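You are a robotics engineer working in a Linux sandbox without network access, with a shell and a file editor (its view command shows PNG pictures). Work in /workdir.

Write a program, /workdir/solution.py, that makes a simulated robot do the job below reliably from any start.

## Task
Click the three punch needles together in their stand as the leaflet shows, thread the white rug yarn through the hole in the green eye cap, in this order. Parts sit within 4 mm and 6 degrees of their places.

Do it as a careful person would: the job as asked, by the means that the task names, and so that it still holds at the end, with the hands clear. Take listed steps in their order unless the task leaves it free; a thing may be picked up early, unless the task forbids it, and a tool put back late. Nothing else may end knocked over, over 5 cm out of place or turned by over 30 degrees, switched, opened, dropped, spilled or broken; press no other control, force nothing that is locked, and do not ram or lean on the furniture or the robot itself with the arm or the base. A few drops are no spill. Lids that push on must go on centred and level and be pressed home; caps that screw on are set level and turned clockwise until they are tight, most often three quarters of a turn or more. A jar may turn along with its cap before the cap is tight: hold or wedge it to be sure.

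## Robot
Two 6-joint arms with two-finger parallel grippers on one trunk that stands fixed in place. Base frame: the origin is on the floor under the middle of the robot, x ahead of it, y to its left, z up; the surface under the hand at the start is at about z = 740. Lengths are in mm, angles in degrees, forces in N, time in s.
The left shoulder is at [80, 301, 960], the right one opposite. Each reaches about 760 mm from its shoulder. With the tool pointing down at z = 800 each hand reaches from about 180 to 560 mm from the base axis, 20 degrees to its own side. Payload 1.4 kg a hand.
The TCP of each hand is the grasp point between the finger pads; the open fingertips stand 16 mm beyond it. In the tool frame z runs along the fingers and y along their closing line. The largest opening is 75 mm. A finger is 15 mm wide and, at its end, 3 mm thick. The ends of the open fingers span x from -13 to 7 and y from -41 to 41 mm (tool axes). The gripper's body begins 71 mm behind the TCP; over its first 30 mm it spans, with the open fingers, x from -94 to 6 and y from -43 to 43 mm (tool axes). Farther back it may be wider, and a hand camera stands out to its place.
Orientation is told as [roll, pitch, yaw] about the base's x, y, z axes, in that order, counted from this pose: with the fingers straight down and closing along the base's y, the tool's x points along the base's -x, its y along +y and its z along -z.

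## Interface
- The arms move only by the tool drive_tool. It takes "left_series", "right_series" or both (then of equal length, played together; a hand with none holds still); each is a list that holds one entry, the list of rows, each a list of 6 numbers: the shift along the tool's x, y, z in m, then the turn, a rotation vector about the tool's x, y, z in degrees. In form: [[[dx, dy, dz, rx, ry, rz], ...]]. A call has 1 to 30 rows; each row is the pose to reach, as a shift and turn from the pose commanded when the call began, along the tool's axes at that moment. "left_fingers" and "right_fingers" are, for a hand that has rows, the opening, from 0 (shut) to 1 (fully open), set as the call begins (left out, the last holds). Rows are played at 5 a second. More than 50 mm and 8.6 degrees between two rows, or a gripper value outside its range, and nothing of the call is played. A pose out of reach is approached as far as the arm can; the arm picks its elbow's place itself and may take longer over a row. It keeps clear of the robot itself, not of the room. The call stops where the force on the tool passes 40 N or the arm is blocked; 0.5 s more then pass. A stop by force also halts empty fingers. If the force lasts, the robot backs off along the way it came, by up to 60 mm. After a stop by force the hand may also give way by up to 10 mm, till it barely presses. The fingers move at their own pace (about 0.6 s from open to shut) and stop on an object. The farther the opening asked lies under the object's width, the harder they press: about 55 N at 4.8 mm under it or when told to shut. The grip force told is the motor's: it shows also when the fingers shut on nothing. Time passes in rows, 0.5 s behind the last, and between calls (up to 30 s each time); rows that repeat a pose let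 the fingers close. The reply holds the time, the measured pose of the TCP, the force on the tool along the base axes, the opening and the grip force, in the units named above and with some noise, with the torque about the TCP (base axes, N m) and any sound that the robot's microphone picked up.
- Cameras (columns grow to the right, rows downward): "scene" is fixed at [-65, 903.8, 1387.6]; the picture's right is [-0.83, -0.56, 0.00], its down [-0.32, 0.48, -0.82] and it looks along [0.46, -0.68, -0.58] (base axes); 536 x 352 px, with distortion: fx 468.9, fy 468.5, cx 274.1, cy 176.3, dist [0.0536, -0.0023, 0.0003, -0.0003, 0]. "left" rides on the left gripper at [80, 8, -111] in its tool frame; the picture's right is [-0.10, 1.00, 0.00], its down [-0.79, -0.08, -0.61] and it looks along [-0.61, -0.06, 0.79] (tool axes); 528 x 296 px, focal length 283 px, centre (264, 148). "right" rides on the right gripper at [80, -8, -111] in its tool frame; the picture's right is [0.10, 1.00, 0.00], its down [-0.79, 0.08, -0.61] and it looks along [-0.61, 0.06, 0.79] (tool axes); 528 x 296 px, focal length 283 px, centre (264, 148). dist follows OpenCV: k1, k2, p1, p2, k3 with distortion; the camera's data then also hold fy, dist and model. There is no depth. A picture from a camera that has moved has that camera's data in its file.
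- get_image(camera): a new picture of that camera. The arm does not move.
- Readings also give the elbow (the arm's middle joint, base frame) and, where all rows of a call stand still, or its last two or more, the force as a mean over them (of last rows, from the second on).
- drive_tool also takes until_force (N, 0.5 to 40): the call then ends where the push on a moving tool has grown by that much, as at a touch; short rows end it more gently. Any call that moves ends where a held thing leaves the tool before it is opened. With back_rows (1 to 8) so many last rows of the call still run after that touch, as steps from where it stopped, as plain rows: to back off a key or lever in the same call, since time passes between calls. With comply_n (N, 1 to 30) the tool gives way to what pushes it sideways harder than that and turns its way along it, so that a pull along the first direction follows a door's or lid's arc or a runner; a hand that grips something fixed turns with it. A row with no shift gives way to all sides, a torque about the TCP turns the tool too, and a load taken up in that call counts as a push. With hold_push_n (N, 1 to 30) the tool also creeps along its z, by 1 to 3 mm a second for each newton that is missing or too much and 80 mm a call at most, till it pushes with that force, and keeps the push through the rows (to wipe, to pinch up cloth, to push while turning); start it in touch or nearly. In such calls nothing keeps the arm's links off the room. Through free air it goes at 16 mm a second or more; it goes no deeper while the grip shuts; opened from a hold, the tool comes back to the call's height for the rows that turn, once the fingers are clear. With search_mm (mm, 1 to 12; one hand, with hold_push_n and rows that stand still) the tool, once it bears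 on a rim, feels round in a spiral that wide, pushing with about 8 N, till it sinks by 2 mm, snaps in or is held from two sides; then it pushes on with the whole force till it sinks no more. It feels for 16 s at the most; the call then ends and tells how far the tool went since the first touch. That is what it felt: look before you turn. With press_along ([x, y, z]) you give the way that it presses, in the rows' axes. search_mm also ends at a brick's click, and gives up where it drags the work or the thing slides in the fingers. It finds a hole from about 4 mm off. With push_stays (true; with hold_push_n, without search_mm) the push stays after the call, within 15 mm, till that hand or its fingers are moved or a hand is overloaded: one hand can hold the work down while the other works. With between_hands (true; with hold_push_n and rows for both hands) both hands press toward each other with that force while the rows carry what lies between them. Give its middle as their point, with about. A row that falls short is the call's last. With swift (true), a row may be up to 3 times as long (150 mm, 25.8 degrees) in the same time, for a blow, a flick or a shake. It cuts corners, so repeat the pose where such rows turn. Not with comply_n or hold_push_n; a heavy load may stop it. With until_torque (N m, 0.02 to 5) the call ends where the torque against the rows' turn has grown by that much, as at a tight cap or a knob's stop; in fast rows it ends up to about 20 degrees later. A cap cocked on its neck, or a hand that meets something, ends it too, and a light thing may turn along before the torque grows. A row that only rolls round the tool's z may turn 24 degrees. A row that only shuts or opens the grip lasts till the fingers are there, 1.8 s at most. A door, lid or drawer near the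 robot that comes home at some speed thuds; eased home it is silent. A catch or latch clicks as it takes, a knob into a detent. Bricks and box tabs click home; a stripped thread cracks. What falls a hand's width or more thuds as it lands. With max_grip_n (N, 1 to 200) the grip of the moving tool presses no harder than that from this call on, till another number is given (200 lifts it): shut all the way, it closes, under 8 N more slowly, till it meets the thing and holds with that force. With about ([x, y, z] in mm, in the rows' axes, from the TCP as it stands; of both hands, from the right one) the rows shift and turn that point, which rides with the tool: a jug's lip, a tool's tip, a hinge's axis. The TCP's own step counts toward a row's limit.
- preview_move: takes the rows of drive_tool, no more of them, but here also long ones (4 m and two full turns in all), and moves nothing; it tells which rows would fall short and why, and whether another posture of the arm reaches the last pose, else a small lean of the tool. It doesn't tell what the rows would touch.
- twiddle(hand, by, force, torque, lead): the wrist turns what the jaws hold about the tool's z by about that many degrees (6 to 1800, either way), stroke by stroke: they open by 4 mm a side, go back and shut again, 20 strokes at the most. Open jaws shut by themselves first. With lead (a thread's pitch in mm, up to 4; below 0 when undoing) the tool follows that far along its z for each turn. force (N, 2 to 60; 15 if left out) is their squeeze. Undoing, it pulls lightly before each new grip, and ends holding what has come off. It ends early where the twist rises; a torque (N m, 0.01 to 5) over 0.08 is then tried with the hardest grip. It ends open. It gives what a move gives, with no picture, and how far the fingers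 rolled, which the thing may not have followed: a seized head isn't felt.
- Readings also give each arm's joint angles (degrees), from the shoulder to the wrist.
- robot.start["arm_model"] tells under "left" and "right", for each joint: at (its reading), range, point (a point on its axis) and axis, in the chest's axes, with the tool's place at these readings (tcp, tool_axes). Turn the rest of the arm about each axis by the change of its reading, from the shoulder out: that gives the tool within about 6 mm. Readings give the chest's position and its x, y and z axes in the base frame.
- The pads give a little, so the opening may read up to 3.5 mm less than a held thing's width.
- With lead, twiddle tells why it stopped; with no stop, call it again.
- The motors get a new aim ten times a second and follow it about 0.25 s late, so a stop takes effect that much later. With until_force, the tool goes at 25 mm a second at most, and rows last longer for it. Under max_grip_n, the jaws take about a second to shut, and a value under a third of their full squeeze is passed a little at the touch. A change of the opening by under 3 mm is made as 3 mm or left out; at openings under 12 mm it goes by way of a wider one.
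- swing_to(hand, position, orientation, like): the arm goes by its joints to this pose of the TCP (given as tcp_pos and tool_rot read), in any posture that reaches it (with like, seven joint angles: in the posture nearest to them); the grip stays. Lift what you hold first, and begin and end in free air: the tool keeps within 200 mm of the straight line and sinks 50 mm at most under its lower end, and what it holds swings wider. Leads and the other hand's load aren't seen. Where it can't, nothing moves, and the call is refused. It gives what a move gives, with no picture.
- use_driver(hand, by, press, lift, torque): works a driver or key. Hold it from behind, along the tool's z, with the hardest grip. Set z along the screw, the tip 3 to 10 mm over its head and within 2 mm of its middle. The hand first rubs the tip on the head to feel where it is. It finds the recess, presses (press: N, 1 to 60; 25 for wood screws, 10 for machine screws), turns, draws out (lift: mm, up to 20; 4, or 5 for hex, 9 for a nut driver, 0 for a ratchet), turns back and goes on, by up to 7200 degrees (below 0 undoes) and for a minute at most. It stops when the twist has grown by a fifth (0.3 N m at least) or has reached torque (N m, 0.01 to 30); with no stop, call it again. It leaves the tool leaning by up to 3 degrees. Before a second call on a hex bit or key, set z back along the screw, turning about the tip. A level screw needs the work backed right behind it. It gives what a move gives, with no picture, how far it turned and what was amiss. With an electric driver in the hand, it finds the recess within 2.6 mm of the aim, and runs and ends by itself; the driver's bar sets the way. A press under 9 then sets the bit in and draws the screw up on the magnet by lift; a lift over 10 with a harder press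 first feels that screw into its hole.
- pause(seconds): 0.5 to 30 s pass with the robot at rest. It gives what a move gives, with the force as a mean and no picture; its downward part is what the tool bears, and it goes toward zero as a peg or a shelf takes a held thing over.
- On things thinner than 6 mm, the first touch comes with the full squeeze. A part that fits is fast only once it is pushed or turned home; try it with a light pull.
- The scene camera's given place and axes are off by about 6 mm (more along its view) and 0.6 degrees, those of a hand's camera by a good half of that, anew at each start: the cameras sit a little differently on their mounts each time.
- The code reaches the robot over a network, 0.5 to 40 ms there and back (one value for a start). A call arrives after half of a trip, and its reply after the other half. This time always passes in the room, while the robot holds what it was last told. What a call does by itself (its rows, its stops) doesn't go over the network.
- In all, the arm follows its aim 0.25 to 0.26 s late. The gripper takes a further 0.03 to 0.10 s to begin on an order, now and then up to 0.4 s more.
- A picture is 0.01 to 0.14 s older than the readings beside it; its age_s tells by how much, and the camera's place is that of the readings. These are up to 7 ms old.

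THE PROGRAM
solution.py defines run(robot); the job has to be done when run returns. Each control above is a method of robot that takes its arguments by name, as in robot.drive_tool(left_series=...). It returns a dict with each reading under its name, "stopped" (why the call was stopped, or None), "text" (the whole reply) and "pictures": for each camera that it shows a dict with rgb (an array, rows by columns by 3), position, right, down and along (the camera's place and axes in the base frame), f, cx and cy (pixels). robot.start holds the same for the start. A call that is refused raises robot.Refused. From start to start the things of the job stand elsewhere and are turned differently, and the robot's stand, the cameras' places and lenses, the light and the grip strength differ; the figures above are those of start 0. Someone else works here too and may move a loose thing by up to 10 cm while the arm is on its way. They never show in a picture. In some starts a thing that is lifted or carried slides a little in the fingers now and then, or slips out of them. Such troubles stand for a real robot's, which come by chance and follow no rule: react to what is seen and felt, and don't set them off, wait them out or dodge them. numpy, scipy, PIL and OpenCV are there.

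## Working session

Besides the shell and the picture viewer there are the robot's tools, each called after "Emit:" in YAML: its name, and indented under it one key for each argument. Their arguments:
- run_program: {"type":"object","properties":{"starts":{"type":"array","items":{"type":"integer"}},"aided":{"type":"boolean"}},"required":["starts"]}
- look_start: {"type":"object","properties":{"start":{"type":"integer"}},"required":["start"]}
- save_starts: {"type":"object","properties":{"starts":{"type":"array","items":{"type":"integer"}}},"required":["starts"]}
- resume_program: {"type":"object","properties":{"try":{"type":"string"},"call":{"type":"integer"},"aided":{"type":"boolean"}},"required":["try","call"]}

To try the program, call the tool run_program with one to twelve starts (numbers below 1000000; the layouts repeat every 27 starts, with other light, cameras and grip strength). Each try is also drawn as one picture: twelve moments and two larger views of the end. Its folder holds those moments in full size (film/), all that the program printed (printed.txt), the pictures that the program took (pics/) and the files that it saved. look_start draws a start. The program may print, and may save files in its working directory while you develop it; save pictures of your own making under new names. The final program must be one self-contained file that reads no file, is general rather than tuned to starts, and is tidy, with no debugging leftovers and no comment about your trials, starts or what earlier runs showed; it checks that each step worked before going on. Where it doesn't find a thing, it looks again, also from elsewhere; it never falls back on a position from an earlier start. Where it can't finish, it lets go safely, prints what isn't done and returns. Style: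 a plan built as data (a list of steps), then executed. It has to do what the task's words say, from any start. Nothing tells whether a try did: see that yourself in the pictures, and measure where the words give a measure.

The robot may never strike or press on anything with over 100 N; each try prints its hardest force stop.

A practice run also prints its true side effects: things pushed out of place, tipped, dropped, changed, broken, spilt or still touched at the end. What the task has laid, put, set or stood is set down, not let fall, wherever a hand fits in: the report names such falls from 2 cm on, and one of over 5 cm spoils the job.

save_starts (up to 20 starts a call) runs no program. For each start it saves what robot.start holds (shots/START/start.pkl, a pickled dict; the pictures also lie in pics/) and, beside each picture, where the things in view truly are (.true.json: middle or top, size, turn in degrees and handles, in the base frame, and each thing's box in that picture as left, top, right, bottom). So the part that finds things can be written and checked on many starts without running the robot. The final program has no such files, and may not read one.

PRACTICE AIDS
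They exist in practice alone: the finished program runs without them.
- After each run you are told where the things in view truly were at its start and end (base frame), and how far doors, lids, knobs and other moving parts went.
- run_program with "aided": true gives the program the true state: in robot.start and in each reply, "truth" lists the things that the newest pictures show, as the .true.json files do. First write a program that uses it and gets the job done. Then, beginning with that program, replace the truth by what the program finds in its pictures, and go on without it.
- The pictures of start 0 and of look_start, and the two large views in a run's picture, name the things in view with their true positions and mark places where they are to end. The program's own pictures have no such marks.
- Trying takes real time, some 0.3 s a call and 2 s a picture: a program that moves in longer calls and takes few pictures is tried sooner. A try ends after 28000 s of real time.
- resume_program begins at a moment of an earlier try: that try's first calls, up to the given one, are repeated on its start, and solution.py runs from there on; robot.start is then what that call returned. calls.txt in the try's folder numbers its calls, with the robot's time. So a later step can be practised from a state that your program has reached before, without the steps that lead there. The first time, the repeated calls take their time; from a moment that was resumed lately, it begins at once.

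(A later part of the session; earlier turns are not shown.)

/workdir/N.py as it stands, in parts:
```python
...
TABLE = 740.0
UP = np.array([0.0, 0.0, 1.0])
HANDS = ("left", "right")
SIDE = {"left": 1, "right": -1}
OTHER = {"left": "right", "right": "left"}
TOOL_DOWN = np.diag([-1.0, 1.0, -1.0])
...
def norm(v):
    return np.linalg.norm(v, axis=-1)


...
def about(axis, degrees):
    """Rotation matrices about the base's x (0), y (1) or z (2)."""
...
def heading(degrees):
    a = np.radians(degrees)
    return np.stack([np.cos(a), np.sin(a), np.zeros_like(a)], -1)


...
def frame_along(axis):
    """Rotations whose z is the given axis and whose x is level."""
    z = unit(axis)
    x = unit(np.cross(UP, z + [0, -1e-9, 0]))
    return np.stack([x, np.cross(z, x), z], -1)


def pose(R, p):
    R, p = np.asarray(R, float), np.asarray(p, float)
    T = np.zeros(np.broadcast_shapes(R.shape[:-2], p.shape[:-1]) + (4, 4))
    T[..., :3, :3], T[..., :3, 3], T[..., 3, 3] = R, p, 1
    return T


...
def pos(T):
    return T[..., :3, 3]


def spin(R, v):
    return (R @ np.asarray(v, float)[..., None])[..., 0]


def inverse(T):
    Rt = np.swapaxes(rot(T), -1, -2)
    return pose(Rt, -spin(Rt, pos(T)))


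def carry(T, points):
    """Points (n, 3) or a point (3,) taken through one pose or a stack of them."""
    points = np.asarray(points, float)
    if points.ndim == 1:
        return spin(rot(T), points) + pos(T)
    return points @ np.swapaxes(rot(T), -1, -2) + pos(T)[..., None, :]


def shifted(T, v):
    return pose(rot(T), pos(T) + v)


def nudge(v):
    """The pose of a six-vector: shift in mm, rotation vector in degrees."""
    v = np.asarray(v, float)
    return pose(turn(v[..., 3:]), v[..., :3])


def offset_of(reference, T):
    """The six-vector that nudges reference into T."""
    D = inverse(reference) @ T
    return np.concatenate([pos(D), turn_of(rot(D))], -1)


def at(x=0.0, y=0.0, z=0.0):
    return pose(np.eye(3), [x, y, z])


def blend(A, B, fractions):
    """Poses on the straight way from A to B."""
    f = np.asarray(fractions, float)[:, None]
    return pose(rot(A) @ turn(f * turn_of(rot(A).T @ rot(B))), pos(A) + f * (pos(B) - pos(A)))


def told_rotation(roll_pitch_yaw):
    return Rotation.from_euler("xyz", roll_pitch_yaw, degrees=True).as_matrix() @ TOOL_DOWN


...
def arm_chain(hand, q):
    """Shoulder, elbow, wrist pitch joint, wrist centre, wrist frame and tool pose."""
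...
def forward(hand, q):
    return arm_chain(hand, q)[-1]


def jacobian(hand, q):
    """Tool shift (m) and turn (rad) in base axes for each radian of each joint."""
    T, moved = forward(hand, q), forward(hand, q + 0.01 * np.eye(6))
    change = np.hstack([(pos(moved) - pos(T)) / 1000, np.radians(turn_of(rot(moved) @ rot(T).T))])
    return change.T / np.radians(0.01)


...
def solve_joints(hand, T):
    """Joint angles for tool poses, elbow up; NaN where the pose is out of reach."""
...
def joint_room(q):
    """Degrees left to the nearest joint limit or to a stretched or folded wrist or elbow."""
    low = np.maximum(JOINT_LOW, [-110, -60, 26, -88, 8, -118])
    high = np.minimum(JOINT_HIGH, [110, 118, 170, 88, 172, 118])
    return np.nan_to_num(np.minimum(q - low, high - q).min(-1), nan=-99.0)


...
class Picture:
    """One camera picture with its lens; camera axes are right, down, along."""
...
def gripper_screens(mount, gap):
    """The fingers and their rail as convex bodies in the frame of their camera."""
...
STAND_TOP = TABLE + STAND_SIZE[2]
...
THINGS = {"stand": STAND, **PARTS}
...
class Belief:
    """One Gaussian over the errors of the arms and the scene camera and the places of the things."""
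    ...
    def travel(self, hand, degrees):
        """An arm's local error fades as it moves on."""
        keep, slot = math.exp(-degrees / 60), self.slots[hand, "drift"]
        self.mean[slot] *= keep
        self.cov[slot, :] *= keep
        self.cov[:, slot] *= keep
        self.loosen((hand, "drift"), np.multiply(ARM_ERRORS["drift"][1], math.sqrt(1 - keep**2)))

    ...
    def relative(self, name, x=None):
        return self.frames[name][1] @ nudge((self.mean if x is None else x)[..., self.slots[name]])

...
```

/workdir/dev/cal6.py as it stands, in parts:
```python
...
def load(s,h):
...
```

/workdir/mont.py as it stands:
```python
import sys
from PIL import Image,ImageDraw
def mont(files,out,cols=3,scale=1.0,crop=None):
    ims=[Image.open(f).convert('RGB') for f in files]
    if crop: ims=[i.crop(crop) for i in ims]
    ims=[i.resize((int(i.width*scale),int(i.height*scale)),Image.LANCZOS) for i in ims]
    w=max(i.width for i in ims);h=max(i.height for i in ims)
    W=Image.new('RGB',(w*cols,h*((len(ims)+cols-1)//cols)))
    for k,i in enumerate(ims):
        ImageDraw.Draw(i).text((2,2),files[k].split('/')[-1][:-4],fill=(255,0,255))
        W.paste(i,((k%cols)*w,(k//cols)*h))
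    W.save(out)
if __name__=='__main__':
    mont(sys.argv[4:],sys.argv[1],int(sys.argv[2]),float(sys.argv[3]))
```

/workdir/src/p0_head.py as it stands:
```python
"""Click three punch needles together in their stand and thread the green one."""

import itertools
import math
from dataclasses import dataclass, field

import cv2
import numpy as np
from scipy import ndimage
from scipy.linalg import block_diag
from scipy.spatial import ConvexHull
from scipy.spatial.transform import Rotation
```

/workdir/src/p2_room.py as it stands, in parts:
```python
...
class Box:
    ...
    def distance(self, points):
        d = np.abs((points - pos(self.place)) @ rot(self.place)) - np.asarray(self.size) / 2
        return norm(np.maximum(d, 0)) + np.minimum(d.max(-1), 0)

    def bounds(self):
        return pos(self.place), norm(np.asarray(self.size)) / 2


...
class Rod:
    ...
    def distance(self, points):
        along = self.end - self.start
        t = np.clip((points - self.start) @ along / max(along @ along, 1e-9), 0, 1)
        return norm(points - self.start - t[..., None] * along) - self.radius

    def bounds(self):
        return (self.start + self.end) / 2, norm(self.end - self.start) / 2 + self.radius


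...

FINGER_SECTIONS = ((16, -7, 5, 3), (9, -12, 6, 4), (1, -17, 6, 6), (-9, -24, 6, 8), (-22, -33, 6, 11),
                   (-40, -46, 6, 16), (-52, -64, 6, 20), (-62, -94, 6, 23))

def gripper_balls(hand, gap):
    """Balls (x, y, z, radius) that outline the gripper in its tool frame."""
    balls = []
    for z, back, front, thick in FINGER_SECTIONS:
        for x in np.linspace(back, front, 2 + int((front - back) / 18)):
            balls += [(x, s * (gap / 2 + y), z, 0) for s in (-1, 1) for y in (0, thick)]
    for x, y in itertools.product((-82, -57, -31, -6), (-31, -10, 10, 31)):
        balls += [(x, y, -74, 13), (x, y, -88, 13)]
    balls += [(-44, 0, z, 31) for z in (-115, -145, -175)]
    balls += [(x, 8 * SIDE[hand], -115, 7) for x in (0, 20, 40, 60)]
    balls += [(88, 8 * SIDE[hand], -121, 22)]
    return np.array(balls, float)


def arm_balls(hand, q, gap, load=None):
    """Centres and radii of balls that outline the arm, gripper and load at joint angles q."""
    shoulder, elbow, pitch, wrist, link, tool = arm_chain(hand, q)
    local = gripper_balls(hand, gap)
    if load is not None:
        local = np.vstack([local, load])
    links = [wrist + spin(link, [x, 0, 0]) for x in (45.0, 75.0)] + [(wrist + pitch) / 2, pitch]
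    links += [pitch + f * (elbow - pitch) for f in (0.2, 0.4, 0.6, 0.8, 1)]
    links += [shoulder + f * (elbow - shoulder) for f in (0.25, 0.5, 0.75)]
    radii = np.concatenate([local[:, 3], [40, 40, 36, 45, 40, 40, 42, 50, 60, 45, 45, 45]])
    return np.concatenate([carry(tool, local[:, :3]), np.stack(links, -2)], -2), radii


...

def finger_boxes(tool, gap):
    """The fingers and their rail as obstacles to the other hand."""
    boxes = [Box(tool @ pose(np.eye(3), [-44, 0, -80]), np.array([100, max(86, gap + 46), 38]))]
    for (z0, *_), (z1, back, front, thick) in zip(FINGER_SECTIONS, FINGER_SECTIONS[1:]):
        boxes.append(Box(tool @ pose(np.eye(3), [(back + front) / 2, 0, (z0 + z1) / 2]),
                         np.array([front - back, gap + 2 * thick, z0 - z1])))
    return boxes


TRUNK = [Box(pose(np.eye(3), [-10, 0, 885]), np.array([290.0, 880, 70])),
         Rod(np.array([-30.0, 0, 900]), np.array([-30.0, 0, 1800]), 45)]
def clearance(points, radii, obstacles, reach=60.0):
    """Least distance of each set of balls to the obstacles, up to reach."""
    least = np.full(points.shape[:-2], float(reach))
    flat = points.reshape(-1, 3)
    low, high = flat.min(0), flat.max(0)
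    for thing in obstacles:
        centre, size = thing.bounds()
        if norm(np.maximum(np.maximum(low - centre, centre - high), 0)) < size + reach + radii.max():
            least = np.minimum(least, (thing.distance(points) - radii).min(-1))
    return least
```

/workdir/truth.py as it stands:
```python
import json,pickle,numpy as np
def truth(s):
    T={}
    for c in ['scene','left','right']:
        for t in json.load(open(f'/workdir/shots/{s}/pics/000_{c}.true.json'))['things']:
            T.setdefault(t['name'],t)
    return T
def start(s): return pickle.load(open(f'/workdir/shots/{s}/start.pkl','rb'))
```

```bash
cd /workdir && sed -i 's/^from scipy.spatial import ConvexHull/from scipy.sparse.csgraph import dijkstra\nfrom scipy.spatial import ConvexHull/' src/p0_head.py && python3 - <<'E'
s=open('src/p2_room.py').read()
a=s.index('def arm_balls');b=s.index('def finger_boxes')
s=s[:a]+'''def link_balls(hand, q):
    """Centres and radii of balls that outline the arm's links, from the wrist to the shoulder."""
    shoulder, elbow, pitch, wrist, link, _ = arm_chain(hand, q)
    centres = [wrist + spin(link, [x, 0, 0]) for x in (45.0, 75.0)] + [wrist, (wrist + pitch) / 2, pitch]
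    centres += [pitch + f * (elbow - pitch) for f in (0.2, 0.4, 0.6, 0.8, 1)]
    centres += [shoulder + f * (elbow - shoulder) for f in (0.75, 0.5)]
    return np.stack(centres, -2), np.array([42.0, 42, 38, 38, 46, 42, 42, 44, 50, 60, 45, 45])


def arm_shapes(hand, q, tool, gap):
    """An arm as an obstacle to the other one."""
    shoulder, elbow, pitch, wrist, link, _ = arm_chain(hand, q)
    camera = carry(tool, [88, 8 * SIDE[hand], -121])
    return [Rod(shoulder, elbow, 55), Rod(elbow, pitch, 56), Rod(pitch, wrist, 46),
            Rod(wrist, wrist + spin(link, [70.0, 0, 0]), 46), Rod(wrist, carry(tool, [-44, 0, -120]), 33),
            Rod(carry(tool, [-20, 0, -115]), camera, 8), Rod(camera, camera, 22)] + finger_boxes(tool, gap)


'''+s[b:]
s=s.replace('''    """The fingers and their rail as obstacles to the other hand."""
    boxes = [Box(tool @ pose(np.eye(3), [-44, 0, -80]), np.array([100, max(86, gap + 46), 38]))]
''','''    boxes = [Box(tool @ at(-44, 0, -80), np.array([100, max(86, gap + 46), 38]))]
''').replace('''        boxes.append(Box(tool @ pose(np.eye(3), [(back + front) / 2, 0, (z0 + z1) / 2]),
                         np.array([front - back, gap + 2 * thick, z0 - z1])))''','''        size = np.array([front - back, gap + 2 * thick, z0 - z1])
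        boxes.append(Box(tool @ at((back + front) / 2, 0, (z0 + z1) / 2), size))''')
s=s.replace("TRUNK = [Box(pose(np.eye(3), [-10, 0, 885])","TRUNK = [Box(at(-10, 0, 885)")
s=s.replace('''FINGER_SECTIONS = ((16, -7, 5, 3), (9, -12, 6, 4), (1, -17, 6, 6), (-9, -24, 6, 8), (-22, -33, 6, 11),
                   (-40, -46, 6, 16), (-52, -64, 6, 20), (-62, -94, 6, 23))''','''FINGER_SECTIONS = (  # z, least and greatest x, thickness
    (15.2, -8.3, 5.8, 2.6), (9, -12.5, 6.3, 3.4), (1, -18, 6.8, 4.4), (-7, -23, 7.3, 5.4), (-15, -28, 7.6, 6.5),
    (-26, -36, 7.6, 11.3), (-40, -46, 7.6, 17.3), (-52, -66, 7.6, 22), (-62, -94, 7.6, 23))''')
s=s.replace("2 + int((front - back) / 18)","2 + int((front - back) / (10 if z > -20 else 20))")
s=s.replace('''    """Least distance of each set of balls to the obstacles, up to reach."""
    least = np.full(points.shape[:-2], float(reach))
    flat = points.reshape(-1, 3)
    low, high = flat.min(0), flat.max(0)
    for thing in obstacles:
        centre, size = thing.bounds()
        if norm(np.maximum(np.maximum(low - centre, centre - high), 0)) < size + reach + radii.max():
            least = np.minimum(least, (thing.distance(points) - radii).min(-1))
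    return least''','''    """Least distance of each set of balls to the obstacles, up to reach."""
    flat = points.reshape(-1, 3)
    room, sizes = np.full(len(flat), float(reach)), np.resize(radii, len(flat))
    squares = np.sum(flat**2, -1)
    for shape in obstacles:
        centre, size = shape.bounds()
        near = squares - 2 * flat @ centre + centre @ centre < (size + reach + sizes) ** 2
        if near.any():
            room[near] = np.minimum(room[near], shape.distance(flat[near]) - sizes[near])
    return room.reshape(points.shape[:-1]).min(-1)''')
open('src/p2_room.py','w').write(s)
E
cat > src/p6_arm.py <<'E'
# ---------------------------------------------------------------- moving an arm

DEAD_BAND = np.array([0.3, 0.9, 0.52, 0.52, 0.52, 0.52])  # degrees by which friction holds a joint off its aim
PLAY = np.array([0.19, 0.06, 0.02, 0.04, 0.08, 0.08])  # degrees of slack behind the motor
STIFFNESS = np.radians([70.0, 70, 70, 20, 15, 15])  # N m for each degree
FULL_GAP = 75.0


class Trouble(Exception):
    """A step did not work out."""


class Arm:
    """Drives one arm along true paths, making up for the friction and slack of its joints."""

    def __init__(self, robot, hand, belief):
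        self.robot, self.hand, self.belief = robot, hand, belief
        self.slack = np.zeros(6)
        self.read(robot.start)
        self.aim = self.motor.copy()
        self.opening = self.gap

    def read(self, reply):
        def reading(name):
            return reply[f"{self.hand}_{name}"]

        self.told = pose(told_rotation(reading("tool_rot")), reading("tcp_pos"))
        self.motor = np.delete(reading("joint angles"), 2)
        self.sharpen(self.told)
        self.gap = reading("finger_gap")
        self.force = np.array(reply.get(f"{self.hand}_mean force") or reading("ft_force"))
        self.torque = np.array(reading("ft_torque"))
        self.text = reply["text"]

    def sharpen(self, told):
        """A told pose gives the joint angles more finely than their own readings."""
        exact = solve_joints(self.hand, told)
        if np.all(np.abs(exact - self.motor) < 0.6):
            self.motor = exact

    @property
    def q(self):
        return self.motor - self.slack

    @property
    def tool(self):
        return self.belief.tool(self.hand, self.q)

    def joints_for(self, T, near=None):
        """Joint angles that put the true tool at poses T; NaN where there are none."""
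        q = np.broadcast_to(self.q if near is None else near, T.shape[:-2] + (6,))
        for _ in range(3):
            found = solve_joints(self.hand, T @ inverse(self.belief.tool(self.hand, q)) @ forward(self.hand, q))
            q = np.where(np.isnan(found), q, found)
        return found

    def send(self, aims, **options):
        """Play joint aims as rows; returns why the robot stopped, if it did."""
        before = self.motor
        moves = offset_of(forward(self.hand, self.aim), forward(self.hand, aims)) * [1e-3, 1e-3, 1e-3, 1, 1, 1]
        reply = self.robot.drive_tool(**{f"{self.hand}_series": [moves.tolist()]}, **options)
        self.read(reply)
        self.aim = self.motor.copy() if reply["stopped"] else aims[-1].copy()
        self.belief.travel(self.hand, np.abs(self.motor - before).sum())
        return reply["stopped"]

    def follow(self, path, **options):
        """Take the joints through a path in free air, a row for each of its points."""
        for begin in range(0, len(path), 29):
            lead = np.clip(self.aim - self.q, -DEAD_BAND - PLAY, DEAD_BAND + PLAY)
            turning, slack, run, aims = self.q, self.slack, np.zeros(6), []
            for q in path[begin:begin + 29]:
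                step = np.where(np.abs(q - turning) > 0.03, q - turning, 0)
                lead = np.where(step != 0, np.sign(step) * (DEAD_BAND + PLAY), lead)
                slack = np.where(step != 0, np.sign(step) * PLAY, slack)
                run = np.where(step * run < 0, step, run + step)
                turning = turning + step
                aims.append(turning + lead)
            before = self.motor
            stopped = self.send(np.array(aims + aims[-1:]), **options)
            if stopped:
                raise Trouble(f"the {self.hand} arm was stopped: {stopped[:90]}")
            self.slack = np.where(np.abs(run) > 0.5, slack, np.clip(self.slack + self.motor - before, -PLAY, PLAY))
            sliding = (np.abs(self.motor - before) > 0.1) & (run != 0)
            if np.abs(self.q - turning).max() < 2.5:
                self.aim = np.where(sliding, self.motor + np.sign(run) * DEAD_BAND, self.aim)

    def paced(self, path, pace):
        """Rows along a finely divided joint path, easing in and out; pace is the longest step in mm."""
        tools = forward(self.hand, path)
        steps = offset_of(tools[:-1], tools[1:])
        effort = np.max([norm(steps[:, :3]) / pace, norm(steps[:, 3:]) / min(5.8, 0.4 * pace),
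                         np.abs(np.diff(path, axis=0)).max(-1) / 8], 0)
        done = np.concatenate([[0], np.cumsum(effort + 1e-9)])
        count = int(done[-1] + 1.5) + 1
        speed = np.minimum(1, np.minimum(np.arange(count) + 0.8, np.arange(count)[::-1] + 0.8) / 2)
        marks = np.cumsum(speed) / speed.sum() * done[-1]
        return np.column_stack([np.interp(marks, done, angles) for angles in path.T])

    def swing(self, stations, pace=32.0):
        """Go by the joints through the given postures."""
        rows, last = [], self.q
        for q in stations:
            rows.append(self.paced(np.linspace(last, q, 24), pace))
            last = q
        self.follow(np.vstack(rows))

    def slide(self, *goals, pace=12.0, **options):
        """Take the tool along straight lines through true poses."""
        rows, last = [], self.tool
        for goal in goals:
            path = self.joints_for(blend(last, goal, np.linspace(0, 1, 16)))
            if not joint_room(path[1:]).min() > -1.5:
                raise Trouble(f"the {self.hand} arm cannot reach along that line")
            rows.append(self.paced(path, pace))
            last = goal
        self.follow(np.vstack(rows), **options)

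    def settle(self, goal, within=0.5, tries=3):
        """Creep on until the tool is at a true pose."""
        for _ in range(tries):
            off = offset_of(self.tool, goal)
            if norm(off[:3]) < within and norm(off[3:]) < max(0.4, within):
                break
            self.slide(goal)

    def hold_still(self, rows=3, **options):
        return self.send(np.tile(self.aim, (rows, 1)), **options)

    def set_fingers(self, opening, **options):
        self.opening = opening
        self.hold_still(1, **{f"{self.hand}_fingers": float(np.clip(opening / FULL_GAP, 0, 1))}, **options)
E
cat > src/p7_cell.py <<'E'
# ---------------------------------------------------------------- the work place: arms, cameras and what is known

PARK = np.array([-55.0, -10, 110, 70, 90, 0])
UNSURVEYED = [Box(at(700, 200, TABLE), np.array([1100, 1600, 170])),
              Box(pose(about(1, -54), [740, 200, 873]), np.array([440, 800, 60])),
              Box(at(900, 200, 880), np.array([300, 800, 280]))]


class Cell:
    def __init__(self, robot):
        self.robot = robot
        first = {name: Picture(data, name) for name, data in robot.start["pictures"].items()}
        self.belief = Belief(first["scene"].told, {})
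        self.arms = {hand: Arm(robot, hand, self.belief) for hand in HANDS}
        self.told_mounts = {hand: inverse(self.arms[hand].told) @ first[hand].told for hand in HANDS}
        self.belief.mounts.update(self.told_mounts)
        self.furniture = {"unsurveyed": UNSURVEYED}
        self.rng = np.random.default_rng(0)

    @property
    def postures(self):
        return {hand: arm.q for hand, arm in self.arms.items()}

    def known(self):
        return [name for name in THINGS if name in self.belief.frames]

    def place(self, name):
        return self.belief.place(name, self.postures)

    def parent(self, name):
        return self.belief.frames[name][0]

    def held_by(self, hand):
        return [name for name in self.known() if self.parent(name) == hand]

    def shapes(self, skip=()):
        """The things and the furniture, as obstacles."""
        things = [THINGS[name].shape(self.place(name)) for name in self.known() if name not in skip]
        return things + [shape for name, shapes in self.furniture.items() if name not in skip for shape in shapes]

    def arm_shapes(self, hand):
        arm = self.arms[hand]
        return arm_shapes(hand, arm.q, arm.tool, arm.gap)

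    def obstacles(self, hand, skip=(), alone=False):
        return self.shapes([*skip, *self.held_by(hand)]) + ([] if alone else self.arm_shapes(OTHER[hand]))

    def hand_balls(self, hand):
        """The gripper and what it holds."""
        balls = [gripper_balls(hand, self.arms[hand].gap)]
        balls += [part_balls(THINGS[name], self.belief.relative(name)) for name in self.held_by(hand)]
        return np.vstack(balls)

    def room(self, hand, q, obstacles, balls=None, reach=40.0):
        """How far the arm stays from the table, its trunk and the obstacles at joint angles q."""
        balls = self.hand_balls(hand) if balls is None else balls
        links, radii = link_balls(hand, q)
        points = np.concatenate([carry(self.belief.tool(hand, q), balls[:, :3]), links], -2)
        radii = np.concatenate([balls[:, 3], radii])
        return np.min([clearance(points, radii, obstacles, reach), (points[..., 2] - radii).min(-1) - TABLE,
                       clearance(points[..., :-2, :], radii[:-2], TRUNK, reach)], 0)

    def route(self, hand, goal, margin=22.0):
        """Postures that lead an arm to goal by straight joint moves, or None."""
        arm, obstacles, balls = self.arms[hand], self.obstacles(hand), self.hand_balls(hand)
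        ends = np.array([arm.q, goal])
        tight = self.room(hand, ends, obstacles, balls)

        def free(a, b):
            way = np.linspace(a, b, 4 + int(np.abs(a - b) @ [0.5, 0.5, 0.4, 0.25, 0.2, 0.1]))
            gone = np.abs(way[:, None] - ends) @ [1, 1, 0.8, 0.5, 0.4, 0.2]
            needed = np.minimum(margin, (np.minimum(0.8 * tight, tight) - 0.5 + 0.7 * gone).min(-1))
            return np.all(self.room(hand, way, obstacles, balls, margin + 1) >= needed)

        if free(*ends):
            return [goal]
        tools = self.belief.tool(hand, ends)
        lifts = self.rng.uniform([-120, -60, 30], [30, 60, 220], (30, 1, 3))
        mixed = ends[0] + self.rng.uniform(-0.1, 1.1, (120, 6)) * (ends[1] - ends[0])
        extra = np.vstack([arm.joints_for(shifted(tools, lifts)).reshape(-1, 6),
                           mixed + self.rng.normal([0, -20, 0, 5, 0, 0], [8, 18, 20, 20, 12, 10], (120, 6))])
        extra = extra[joint_room(extra) > 2]
        nodes = np.vstack([ends, extra[self.room(hand, extra, obstacles, balls, margin + 6) > margin + 5]])
        costs, checked = norm((nodes[:, None] - nodes) * [1, 1, 1, 0.7, 0.6, 0.4]) + 8, set()
        for _ in range(150):
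            previous = dijkstra(costs, indices=0, return_predecessors=True)[1]
            if previous[1] < 0:
                break
            chain = [1]
            while chain[0] != 0:
                chain.insert(0, previous[chain[0]])
            for a, b in zip(chain, chain[1:]):
                if (a, b) not in checked and not free(nodes[a], nodes[b]):
                    costs[a, b] = costs[b, a] = 0
                    break
                checked.add((a, b))
            else:
                return list(nodes[chain[1:]])
        return None

    def go(self, hand, goal, pace=32.0):
        """Take an arm to a posture round everything that is known."""
        if np.abs(goal - self.arms[hand].q).max() < 0.5:
            return
        stations = self.route(hand, goal) or self.route(hand, goal, 10.0)
        if stations is None:
            raise Trouble(f"no free way for the {hand} arm")
        self.arms[hand].swing(stations, pace)

    def park(self, hand):
        if np.abs(self.arms[hand].q - PARK).max() > 3:
            self.go(hand, PARK)

    def snap(self, camera):
        picture = Picture(self.robot.get_image(camera=camera)["pictures"][camera], camera)
        if camera in HANDS:
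            self.arms[camera].sharpen(picture.told @ inverse(self.told_mounts[camera]))
            picture.gap = self.arms[camera].gap
        picture.postures = self.postures
        self.situate(picture)
        return picture

    def situate(self, picture):
        picture.place = self.belief.camera(picture)
        if picture.camera in HANDS:
            picture.screens = gripper_screens(self.belief.mounts[picture.camera], picture.gap)

    def viewpoints(self, hand, targets, distances, slants, count=1500, margin=25.0):
        """Random free postures in which a hand's camera has a target in the clear upper middle of its view."""
        draw = self.rng.uniform
        slant = np.radians(draw(*slants, count))[:, None]
        ways = heading(draw(0, 360, count)) * np.sin(slant) - UP * np.cos(slant)
        aims = np.atleast_2d(targets)[self.rng.integers(len(np.atleast_2d(targets)), size=count)]
        cameras = pose(frame_along(ways) @ about(2, draw(0, 360, count)) @ about(0, -11),
                       aims - ways * draw(*distances, count)[:, None])
        q = self.arms[hand].joints_for(cameras @ inverse(self.belief.mounts[hand]))
        q = q[joint_room(q) > 6]
        q = q[self.room(hand, q, self.obstacles(hand), reach=margin + 1) > margin]
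        return q, self.belief.tool(hand, q) @ self.belief.mounts[hand]
E
cat >> src/p4_things.py <<'E'


def part_balls(part, place):
    """Balls that cover a part."""
    balls = []
    for low, high, radius in part.stages:
        inset = min(radius, (high - low) / 2)
        for z in np.linspace(low + inset, high - inset, 1 + int((high - low) / 7)):
            if radius < 1.6 * inset:
                balls.append((0, 0, z, radius))
            else:
                balls += [(*heading(a)[:2] * (radius - inset), z, inset) for a in range(0, 360, 45)]
    balls = np.array(balls, float)
    return np.column_stack([carry(place, balls[:, :3]), balls[:, 3]])
E
cat > src/p8_survey.py <<'E'
# ---------------------------------------------------------------- surveying the table

WORK_AREA = np.array(list(itertools.product(np.arange(230.0, 800, 30), np.arange(-430.0, 700, 30), [TABLE])))
MIDDLE = np.array([450.0, 180, STAND_TOP])


def view_worth(cameras, points):
    """How well each camera pose would show each point, from 0 to 1."""
    local = carry(inverse(cameras), points)
    across, down = (np.moveaxis(local[..., :2] / np.maximum(local[..., 2:], 1), -1, 0))
    clear = (np.abs(across) < 0.88) & (down > -0.48) & (down < np.clip(0.6 * np.abs(across) - 0.15, 0, 0.4))
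    steep = (pos(cameras)[:, None, 2] - points[:, 2]) / norm(local)
    return clear * np.clip(380 / norm(local), 0, 1) ** 2 * np.clip(2.2 * steep - 0.9, 0, 1)


def sweep(cell, hand, points, wants, count, distances=(300, 430)):
    """Take pictures from the postures that best show the wanted points; wants is used up as they are seen."""
    q, cameras = cell.viewpoints(hand, points, distances, (0, 45), 5000)
    worth, chosen = view_worth(cameras, points), []
    for _ in range(count):
        apart = [np.minimum(1, 0.3 + norm(q[:, 3:] - q[k, 3:]) / 90) * (norm(pos(cameras) - pos(cameras[k])) > 60)
                 for k in chosen]
        chosen.append(np.argmax(worth @ wants * np.min(apart + [np.ones(len(q))], 0)))
        wants *= 1 - 0.7 * worth[chosen[-1]]
    pictures = []
    while chosen:
        nearest = min(chosen, key=lambda k: norm(q[k] - cell.arms[hand].q))
        chosen.remove(nearest)
        cell.go(hand, q[nearest])
        pictures.append(cell.snap(hand))
    return pictures


def take_survey(cell):
    for hand in HANDS:
        cell.park(hand)
    pictures = [cell.snap("scene")]
    wants = np.ones(len(WORK_AREA))
    for hand in HANDS:
        wants = np.maximum(wants, 1.5 * (norm((WORK_AREA - MIDDLE)[:, :2]) < 160))
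        pictures.append(cell.snap(hand))
        cell.arms[hand].set_fingers(0)
        pictures += sweep(cell, hand, WORK_AREA, wants, 6)
        cell.park(hand)
    return pictures
E
cat > dev/rec.py <<'E'
import pickle,sys,time,traceback
sys.path.insert(0,'/workdir/dev')
class Recorder:
    """Logs every call and reply to rec.pkl."""
    def __init__(self,robot):
        self._r=robot;self.start=robot.start;self.Refused=robot.Refused;self._f=open('rec.pkl','wb');self.n=0
        pickle.dump(('start',{},dict(robot.start)),self._f)
    def __getattr__(self,name):
        def call(**kw):
            r=getattr(self._r,name)(**kw);self.n+=1;self.last=r
            pickle.dump((name,kw,dict(r)),self._f);self._f.flush();return r
        return call
LOG=[None]
def log(*a):
    if LOG[0] is None: LOG[0]=open('log.txt','w')
    with np.printoptions(precision=2,suppress=True,linewidth=220): print(*a,file=LOG[0],flush=True)
E
cat > dev/survey.py <<'E'
def run(robot):
    robot=Recorder(robot);cell=Cell(robot)
    old=Arm.follow
    def follow(self,path,**k):
        old(self,path,**k);log(self.hand,len(path),'miss',self.q-path[-1],pos(forward(self.hand,self.q))-pos(forward(self.hand,path[-1])))
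    Arm.follow=follow
    pics=take_survey(cell)
    for p in pics: p.rgb=p.rgb.astype(np.uint8)
    pickle.dump(([p.__dict__ for p in pics],cell.told_mounts),open('survey.pkl','wb'))
    for h in HANDS:
        a=cell.arms[h];cell.go(h,solve_joints(h,pose(about(2,30)@TOOL_DOWN,[420,200*SIDE[h],900])))
        for i in range(12):
            g=shifted(a.tool,cell.rng.normal(size=3)*[1.5,1.5,1.5]-[0,0,3*(i>5)]);a.slide(g);log('small',pos(a.tool)-pos(g))
        cell.park(h)
E
cat > build.py <<'E'
import glob,sys,re
def source(upto=None):
    return '\n\n'.join(open(f).read().rstrip('\n')+'\n' for f in sorted(glob.glob('/workdir/src/p*.py')))
if __name__=='__main__':
    src=source()
    open('/workdir/N.py','w').write(src)
    if len(sys.argv)>1 and sys.argv[1]=='final': open('/workdir/solution.py','w').write(src)
    elif len(sys.argv)>1: open('/workdir/solution.py','w').write(src+'\n\n'+open('/workdir/dev/rec.py').read()+'\n\n'+'\n\n'.join(open(f).read() for f in sys.argv[1:]))
E
python3 build.py dev/survey.py; python3 -c "
from truth import *
for s in range(0,27,3):
    r=start(s);print(r['left_tcp_pos'],r['right_tcp_pos'],r['left_tool_rot'],r['chest position'],r['left_finger_gap'])"
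```

```text
[350.4, 327.1, 974.8] [272.5, 4.4, 977.1] [0.6, -0.9, -0.8] [-0.1, 0.2, 960.1] 74.9
[223.2, 502.4, 974.6] [271.8, -45.0, 976.0] [0.4, 1.4, 0.2] [-0.1, -0.2, 960.0] 75.0
[284.5, 176.2, 1030.8] [257.3, -90.3, 1028.4] [-0.8, -0.5, 0.0] [-0.1, 0.1, 960.0] 75.1
[323.7, 273.7, 974.0] [268.6, -57.8, 973.7] [-0.6, -0.3, 0.0] [-0.0, 0.0, 960.0] 75.1
[320.8, 230.1, 1017.7] [272.6, -12.3, 975.7] [0.7, 0.3, -0.2] [-0.1, 0.2, 960.0] 75.0
[231.0, 496.1, 972.6] [267.6, -60.6, 974.6] [1.0, 0.3, 0.2] [-0.0, -0.1, 960.1] 74.9
[313.6, 236.2, 1030.7] [270.5, -34.4, 975.7] [0.9, 1.2, -0.1] [0.0, -0.1, 960.0] 74.9
[283.7, 435.9, 1000.3] [281.0, -179.7, 1024.6] [1.0, 0.0, 0.3] [-0.0, 0.1, 959.9] 75.1
[251.9, 473.7, 972.2] [264.6, -72.8, 974.7] [0.5, 0.7, 0.3] [0.2, 0.1, 960.0] 75.1
```

Emit:
run_program:
  starts: [0,1]

```text
start 0: the program ran to its end; ended at 113 s after 61 calls; force stops 0; side effects: none; picture: runs/009_start0/film.png
truly, at the start (base frame, mm): needle stand middle [514.0, 172.0, 763.0], turned 98.0 degrees; red needle point middle [482.0, 600.0, 748.0], turned 48.0 degrees; blue needle point middle [371.0, 197.0, 748.0], turned 162.0 degrees; green needle point middle [413.0, 464.0, 748.0], turned -56.0 degrees; red needle handle middle [436.0, 133.0, 753.0], turned -32.0 degrees; red eye cap middle [311.0, 30.0, 753.0], turned -177.0 degrees; blue needle handle middle [297.0, 190.0, 753.0], turned -122.0 degrees; blue eye cap middle [423.0, 223.0, 753.0], turned -4.0 degrees; green needle handle middle [354.0, 250.0, 753.0], turned 129.0 degrees; green eye cap middle [253.0, 440.0, 753.0], turned 20.0 degrees; white rug yarn middle [523.0, -133.0, 743.0]; point block middle [481.0, 405.0, 760.0], turned -90.0 degrees; handle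 rest middle [431.0, -50.0, 750.0], turned -90.0 degrees; needle leaflet middle [709.0, 259.0, 873.0], turned -94.0 degrees; rug wool skein middle [610.0, -134.0, 775.0], turned -60.0 degrees
truly, at the end (base frame, mm): needle stand middle [514.0, 172.0, 763.0], turned 98.0 degrees; red needle point middle [482.0, 600.0, 748.0], turned 48.0 degrees; green needle point middle [413.0, 464.0, 748.0], turned -56.0 degrees; red eye cap middle [311.0, 30.0, 753.0], turned -177.0 degrees; blue needle handle middle [297.0, 190.0, 753.0], turned -122.0 degrees; blue eye cap middle [423.0, 223.0, 753.0], turned -4.0 degrees; green needle handle middle [354.0, 250.0, 753.0], turned 129.0 degrees; green eye cap middle [253.0, 440.0, 753.0], turned 20.0 degrees; white rug yarn middle [523.0, -133.0, 743.0]; point block middle [481.0, 405.0, 760.0], turned -90.0 degrees

start 1: the program ran to its end; ended at 112 s after 61 calls; force stops 0; side effects: none; picture: runs/009_start1/film.png
truly, at the start (base frame, mm): needle stand middle [450.0, 218.0, 763.0], turned -7.0 degrees; red needle point middle [506.0, 464.0, 748.0], turned 131.0 degrees; blue needle point middle [653.0, 502.0, 748.0], turned 6.0 degrees; green needle point middle [425.0, 331.0, 748.0], turned 66.0 degrees; red needle handle middle [442.0, -5.0, 753.0], turned -88.0 degrees; red eye cap middle [371.0, 445.0, 753.0], turned -154.0 degrees; blue needle handle middle [707.0, 165.0, 753.0], turned 87.0 degrees; blue eye cap middle [675.0, 244.0, 753.0], turned -30.0 degrees; green needle handle middle [431.0, 66.0, 753.0], turned -24.0 degrees; green eye cap middle [417.0, 433.0, 753.0], turned 177.0 degrees; white rug yarn middle [657.0, -64.0, 742.0]; handle rest middle [531.0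, 0.0, 750.0], turned -90.0 degrees
truly, at the end (base frame, mm): needle stand middle [450.0, 218.0, 763.0], turned -7.0 degrees; red needle point middle [506.0, 464.0, 748.0], turned 131.0 degrees; blue needle point middle [653.0, 502.0, 748.0], turned 6.0 degrees; green needle point middle [425.0, 331.0, 748.0], turned 66.0 degrees; red needle handle middle [442.0, -5.0, 753.0], turned -88.0 degrees; red eye cap middle [371.0, 445.0, 753.0], turned -154.0 degrees; blue needle handle middle [707.0, 165.0, 753.0], turned 87.0 degrees; blue eye cap middle [675.0, 244.0, 753.0], turned -30.0 degrees; green needle handle middle [431.0, 66.0, 753.0], turned -24.0 degrees; green eye cap middle [417.0, 433.0, 753.0], turned 177.0 degrees; white rug yarn middle [657.0, -64.0, 742.0]
```

```bash
cd /workdir
grep -v '^left [23] \|^right [23] ' runs/009_start0/log.txt | cut -c1-120; python3 mont.py v/m.png 4 0.75 $(ls runs/009_start0/pics/*.png | tail -15)
```

```text
left 12 miss [-0.03 -0.46  0.23 -0.19 -0.19  0.1 ] [ 0.21 -0.6   0.63]
right 20 miss [ 0.6  -0.01 -0.38  0.28  0.91  0.58] [ 0.29 -0.16  1.73]
left 19 miss [-0.14  0.11  0.47 -0.27 -0.11 -0.21] [-0.96  0.6  -2.57]
left 17 miss [-0.21  0.21 -0.44  0.57 -0.22 -0.06] [ 0.16  1.06 -0.07]
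left 8 miss [ 0.08 -0.57  0.35 -0.33  0.13  0.19] [-0.99  0.11  2.01]
left 25 miss [-0.06  0.28 -0.05 -0.19 -0.14 -0.23] [ 0.89 -0.67 -0.93]
left 17 miss [ 0.03  0.31  0.02 -0.11  0.2   0.07] [ 0.37  0.08 -2.79]
left 12 miss [-0.04 -0.63  0.35  0.49  0.19  0.19] [-1.29  1.23  1.36]
left 23 miss [ 0.39 -0.    0.28 -0.54 -0.33 -0.21] [ 2.59 -0.4  -1.25]
right 13 miss [ 0.14 -0.28  0.43 -0.43 -0.74 -0.05] [0.64 2.55 1.4 ]
right 17 miss [-0.07 -0.22 -0.29  0.79  0.04 -0.29] [ 0.29 -0.4   1.61]
right 20 miss [-0.18 -0.6   1.41 -0.78 -0.28 -0.03] [-0.45 -1.18 -1.33]
right 16 miss [-0.06  0.14 -0.13  0.21  0.09 -0.25] [ 0.15 -0.68 -0.07]
right 14 miss [ 0.39  0.57 -0.36 -0.04 -0.08  0.31] [-1.66  3.44 -2.43]
right 17 miss [-0.65 -0.99  0.41  0.05 -0.69  0.11] [-2.02 -1.43  2.21]
right 28 miss [ 0.5   0.85 -0.42 -0.01  0.04  0.62] [ 3.16 -0.42 -1.22]
left 15 miss [-0.37  0.18  0.37 -0.76 -0.16  0.24] [ 1.75  1.46 -2.84]
small [ 0.83  0.66 -0.18]
small [1.29 0.37 1.08]
small [1.04 0.69 3.06]
small [0.83 0.34 1.76]
small [-2.06  1.43 -2.83]
small [ 1.13  0.45 -0.02]
small [-0.33 -0.32  0.61]
small [-1.98  1.08 -1.53]
small [-0.09 -1.72 -1.35]
small [ 0.07  0.91 -1.47]
small [-0.7   0.03 -0.14]
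small [ 1.61 -0.46  1.25]
left 15 miss [-0.08 -0.05 -0.72  0.37 -0.14 -0.58] [0.41 1.21 3.33]
right 17 miss [ 0.25 -0.11  0.77 -0.66  0.04  0.02] [-1.25  1.2  -2.57]
small [-1.87  0.7  -0.16]
small [-0.31  0.59 -0.46]
small [-1.61 -2.19  1.53]
small [ 3.07  0.85 -0.66]
small [-0.66  0.18 -0.6 ]
small [1.39 0.71 1.04]
small [-1.48 -0.6  -1.07]
small [-0.49 -0.06  0.36]
small [-0.73  0.01 -0.38]
small [-0.4  -0.18 -0.53]
small [0.93 1.13 0.88]
small [ 0.46 -0.69  0.3 ]
right 17 miss [ 0.03 -0.83  0.12 -0.19 -0.25  0.26] [0.81 0.72 2.43]
```

View /workdir/v/m.png

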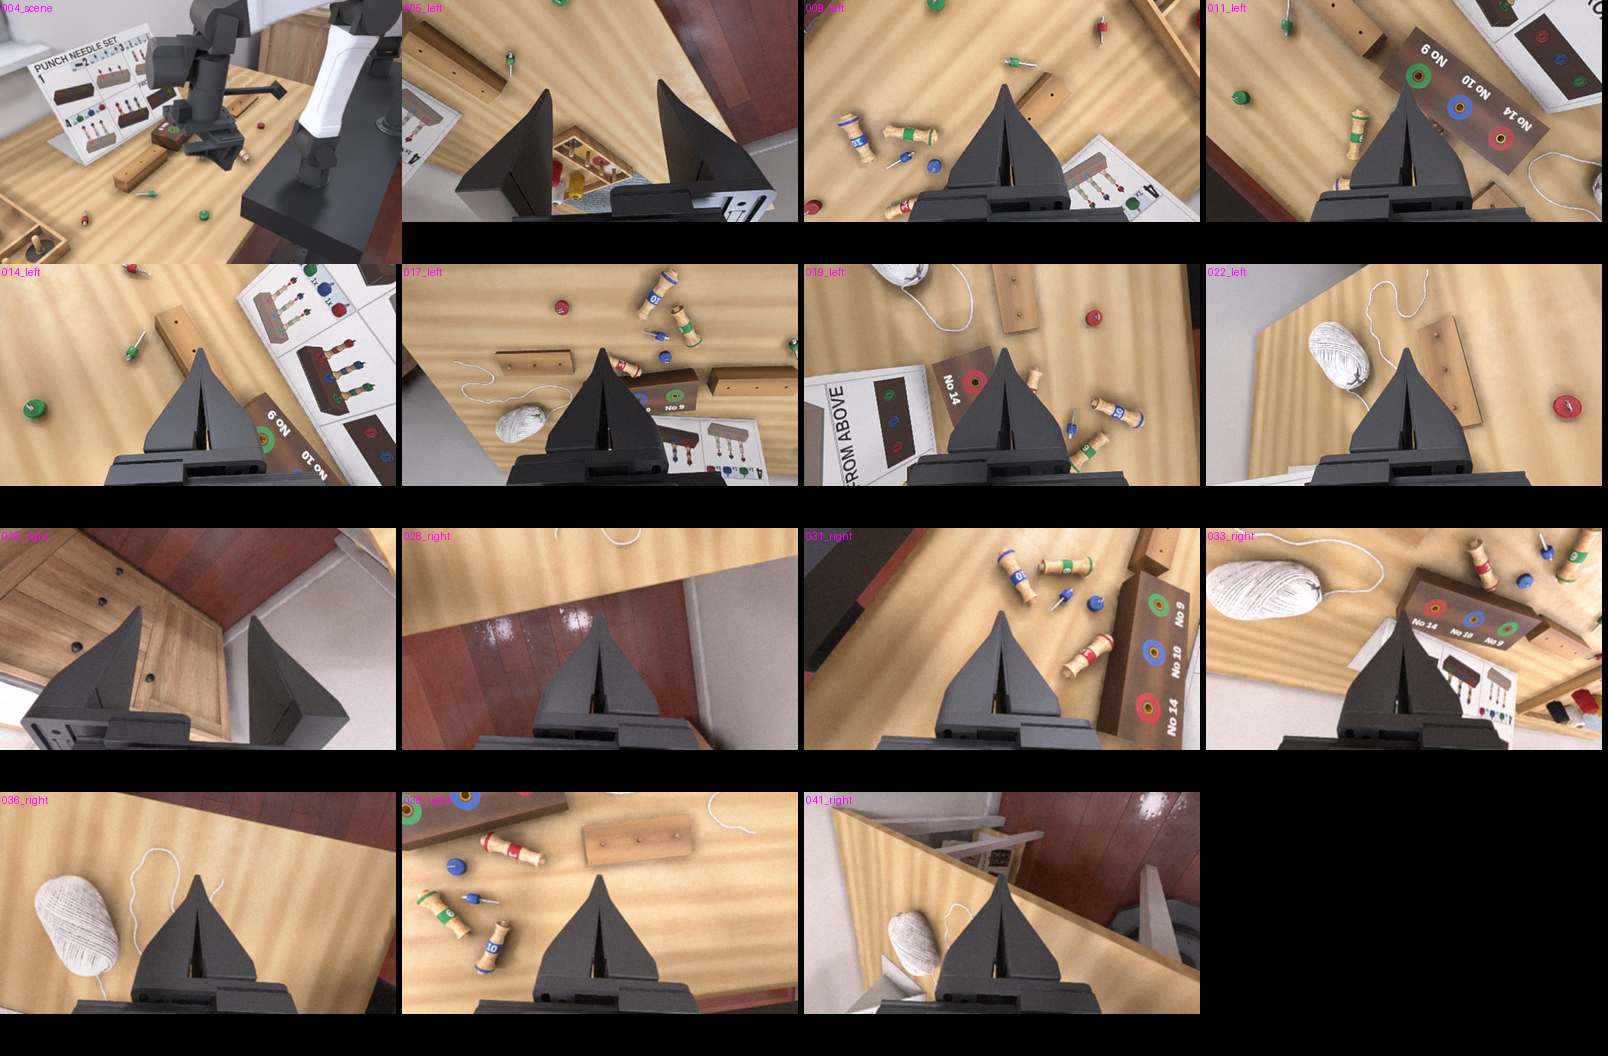

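```bash
cd /workdir && export OMP_NUM_THREADS=1 OPENBLAS_NUM_THREADS=1 && cat > dev/load.py <<'E'
import sys;sys.path.insert(0,'/workdir');sys.path.insert(0,'/workdir/dev')
from N import *
import pickle
np.set_printoptions(precision=2,suppress=True,linewidth=220)
def records(d):
    f=open(f'/workdir/runs/{d}/rec.pkl','rb')
    while True:
        try: yield pickle.load(f)
        except Exception: return
E
cat > dev/band.py <<'E'
from load import *
from scipy.optimize import least_squares
for d in ('009_start0','009_start1'):
  R=list(records(d))
  for h in HANDS:
    T0=pose(told_rotation(R[0][2][h+'_tool_rot']),R[0][2][h+'_tcp_pos']);D=np.eye(4);ch=[];Q=[];prev=[];F=[]
    for n,kw,r in R[1:]:
        if n=='drive_tool' and h+'_series' in kw:
            rows=np.array(kw[h+'_series'][0])*[1e3,1e3,1e3,1,1,1];ch.append(D@nudge(rows));D=ch[-1][-1]
            Q.append(solve_joints(h,pose(told_rotation(r[h+'_tool_rot']),r[h+'_tcp_pos'])));F.append(-jacobian(h,Q[-1]).T@np.r_[r[h+'_mean force'] if h+'_mean force' in r else r[h+'_ft_force'],r[h+'_ft_torque']])
    Q=np.array(Q);ends=np.array([c[-1] for c in ch])
    path=[solve_joints(h,T0@c) for c in ch];dirs=[];st=np.zeros(6);last=solve_joints(h,T0)
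    for p in path:
        for q in p: st=np.clip(st+(q-last)/DEAD_BAND,-1,1);last=q
        dirs.append(st)
    dirs=np.array(dirs)
    f=lambda x:(solve_joints(h,T0@nudge(x[:6])@ends)-Q-dirs*x[6:12]-x[12:]).ravel()
    r=least_squares(lambda x:np.r_[f(x),x[12:]*.3],np.r_[np.zeros(6),DEAD_BAND,np.zeros(6)],loss='soft_l1',f_scale=.1)
    print(d,h,r.x,'rms',f(r.x).reshape(-1,6).std(0))
    if h=='left' and d=='009_start0': print(np.hstack([solve_joints(h,T0@nudge(r.x[:6])@ends)-Q,dirs,np.diff(Q,axis=0,prepend=Q[:1])]))
E
python3 dev/band.py
```

```text
009_start0 left [ 0.54  0.46 -1.6  -0.24  0.02 -0.22  0.32  0.84  0.49  0.52  0.39  0.36 -0.    0.08 -0.48  0.46  0.1   0.1 ] rms [0.07 0.19 0.27 0.3  0.17 0.11]
[[  -0.38   -0.77    0.03    0.06   -0.15    0.51   -1.     -1.      1.     -1.     -1.      1.      0.      0.      0.      0.      0.      0.  ]
 [  -0.35   -0.75   -0.      0.08   -0.16    0.43   -1.     -1.      1.     -1.     -1.      1.     -0.03   -0.01    0.03   -0.02    0.01    0.07]
 [   0.3     0.91   -1.08    1.2     0.67   -0.31    1.      1.     -1.      1.      1.     -1.     52.11   34.09  -26.98    9.96   23.29  -42.76]
 [   0.48   -1.04    0.4    -0.41    0.89   -0.33    1.     -1.      1.     -1.      1.     -1.     30.07   -3.87   12.74  -25.31    7.26  -64.74]
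 [  -0.2    -0.53    0.11   -0.16    0.75    0.41   -1.     -1.      1.     -1.      1.      1.     -7.01  -16.22   41.09  -43.82   21.87    3.26]
 [   0.41   -0.45   -1.1     1.08   -0.29    0.74    1.     -1.     -1.      1.     -1.      1.     18.44   -2.87  -38.4    63.73  -53.86  142.67]
 [  -0.32    0.74   -0.86   -0.01   -0.34    0.59   -1.      1.     -1.     -1.     -1.      1.    -24.42   35.86  -27.69   -6.75  -30.87   60.58]
 [   0.3    -0.71    0.07   -0.32   -0.56    0.22    1.     -1.      1.     -1.     -1.      1.      9.63  -12.85   49.66  -75.64  -12.01   11.81]
 [  -0.38   -0.77   -0.8     0.76    0.64   -0.12   -1.     -1.     -1.      1.      1.     -1.    -78.38  -33.67  -10.44   77.58   44.33 -111.37]
 [   0.23    1.09   -1.59    0.65    0.61    0.33    1.      1.     -1.     -1.      1.      1.     65.71   41.69  -27.25   -4.35    0.17   41.7 ]
 [   0.34   -0.8    -0.45    0.68    0.62    0.44    1.     -1.      1.     -0.99    0.99    1.      0.03   -0.19    0.07   -0.02   -0.01    0.03]
 [   0.31   -1.01   -0.      0.29    0.62    0.41    0.91   -1.      1.     -1.      0.99    0.95    0.     -0.     -0.02    0.02    0.      0.  ]
 [   0.35    1.04   -0.96    1.14    0.62    0.46    1.      1.     -1.      1.      1.      1.      0.09    0.52   -2.01    1.49    0.      0.09]
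 [   0.24   -0.97   -0.4     0.67    0.48    0.44    1.     -1.     -1.      1.      0.98    1.      0.13    0.08   -0.65    0.56    0.14    0.03]
 [  -0.3     0.97   -0.94    0.82    0.39   -0.22   -1.      1.     -1.      1.      1.     -1.     -0.56    0.54   -0.12    0.07    0.1    -0.76]
 [  -0.21   -1.01    0.22   -0.26    0.35   -0.24   -1.     -1.      1.     -1.      1.     -1.     -0.15    0.02    0.3    -0.54    0.05   -0.05]
 [  -0.3     1.26   -1.15   -0.05    0.29   -0.3    -1.      1.     -1.     -1.      1.     -1.     -0.12    0.2     0.01   -0.43    0.05   -0.12]
 [   0.42   -0.62   -0.08   -0.22    0.39    0.64    1.     -1.      1.     -1.      0.98    1.      0.6    -0.18    1.34   -0.73   -0.11    0.6 ]
 [   0.17    0.93   -1.06   -0.16    0.3     0.49    1.      1.     -1.     -1.      0.98    1.      0.48    1.21   -0.55   -0.45    0.08    0.38]
 [  -0.32    0.89   -0.3     0.2     0.3    -0.22   -1.      1.      1.     -1.      0.98   -1.     -0.61    0.38    0.39   -0.77    0.     -0.61]
 [  -0.34    0.82   -0.26    0.01    0.35   -0.24   -1.      1.      1.     -1.      0.98   -1.     -0.05    0.15    0.17   -0.1    -0.06   -0.05]
 [   0.29    0.47   -0.45   -0.59    0.3     0.31    1.      1.     -1.     -1.      1.      1.      0.5     0.98   -0.95    0.04    0.07    0.8 ]
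 [  -0.39   -0.61    0.1     1.02   -0.22   -0.34   -1.     -1.      1.      1.     -0.8    -1.    -66.52  -45.45   28.3     6.12   -0.47  -42.41]]
009_start0 right [-0.32  0.46  1.71  0.14  0.31  0.05  0.28  0.82  0.55  0.48  0.23  0.43 -0.    0.19  0.04 -0.15  0.23 -0.02] rms [0.15 0.27 0.21 0.27 0.2  0.18]
009_start1 left [ 1.23  0.69 -1.36 -0.27  0.06 -0.02  0.29  0.86  0.5   0.58  0.39  0.37  0.   -0.09  0.02  0.09  0.08  0.04] rms [0.09 0.18 0.13 0.16 0.13 0.12]
009_start1 right [-0.04  0.39 -0.29 -0.    0.22  0.01  0.22  0.87  0.51  0.37  0.4   0.46  0.    0.02 -0.2   0.15  0.1   0.09] rms [0.12 0.25 0.18 0.14 0.23 0.17]
```

```bash
cd /workdir && cat > dev/fine.py <<'E'
def run(robot):
    robot=Recorder(robot);cell=Cell(robot);rng=cell.rng;out={}
    cell.park('right');h='left';a=cell.arms[h]
    for pi,T in enumerate((pose(about(2,30)@TOOL_DOWN,[420,200,880]),pose(about(2,-30)@about(1,-50)@TOOL_DOWN,[500,170,880]))):
        q0=solve_joints(h,T);cell.go(h,q0)
        for mode in ('fast','slow','dither','dither1','descend'):
            E=[];last=q0;B=DEAD_BAND
            for i in range(12):
                q=solve_joints(h,shifted(T,rng.normal(size=3)*1.5));d=np.sign(q-a.motor)
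                if mode=='fast': aims=[q+d*B]*3
                if mode=='slow': aims=[a.motor+d*B*.5]+[a.motor+f*(q-a.motor)+d*B*(.7+.3*f) for f in np.linspace(0,1,7)]+[q+d*B]
                if mode=='dither': aims=[q+d*B*s*(-1)**k for k,s in enumerate((1.5,1.35,1.2,1.05,.9,.75,.6)) for _ in range(2)]+[q,q]
                if mode=='dither1': aims=[q+d*B*s*(-1)**k for k,s in enumerate(np.linspace(2.6,.8,12))]+[q,q]
                if mode=='descend':
                    Tq=forward(h,q);hi=solve_joints(h,shifted(Tq,[0,0,12]));d1=np.sign(hi-a.motor);a.send(np.array([hi+d1*B]*3));d=np.sign(q-a.motor)
                    aims=[a.motor+f*(q-a.motor)+d*B for f in np.linspace(0,1,7)]+[q+d*B]
                a.send(np.array(aims));e=a.motor-q;p=pos(a.told)-pos(forward(h,q));a.hold_still(5);E.append(np.r_[e,p,pos(a.told)-pos(forward(h,q))-p,d])
            E=np.array(E);out[pi,mode]=E
            log(pi,mode,'sd',E[:,:12].std(0),'mean',E[:,:9].mean(0),'over',((E[:,:6]-E[:,:6].mean(0))*E[:,12:]).mean(0))
    pickle.dump(out,open('fine.pkl','wb'))
E
python3 build.py dev/fine.py
```

```text
(no output)
```

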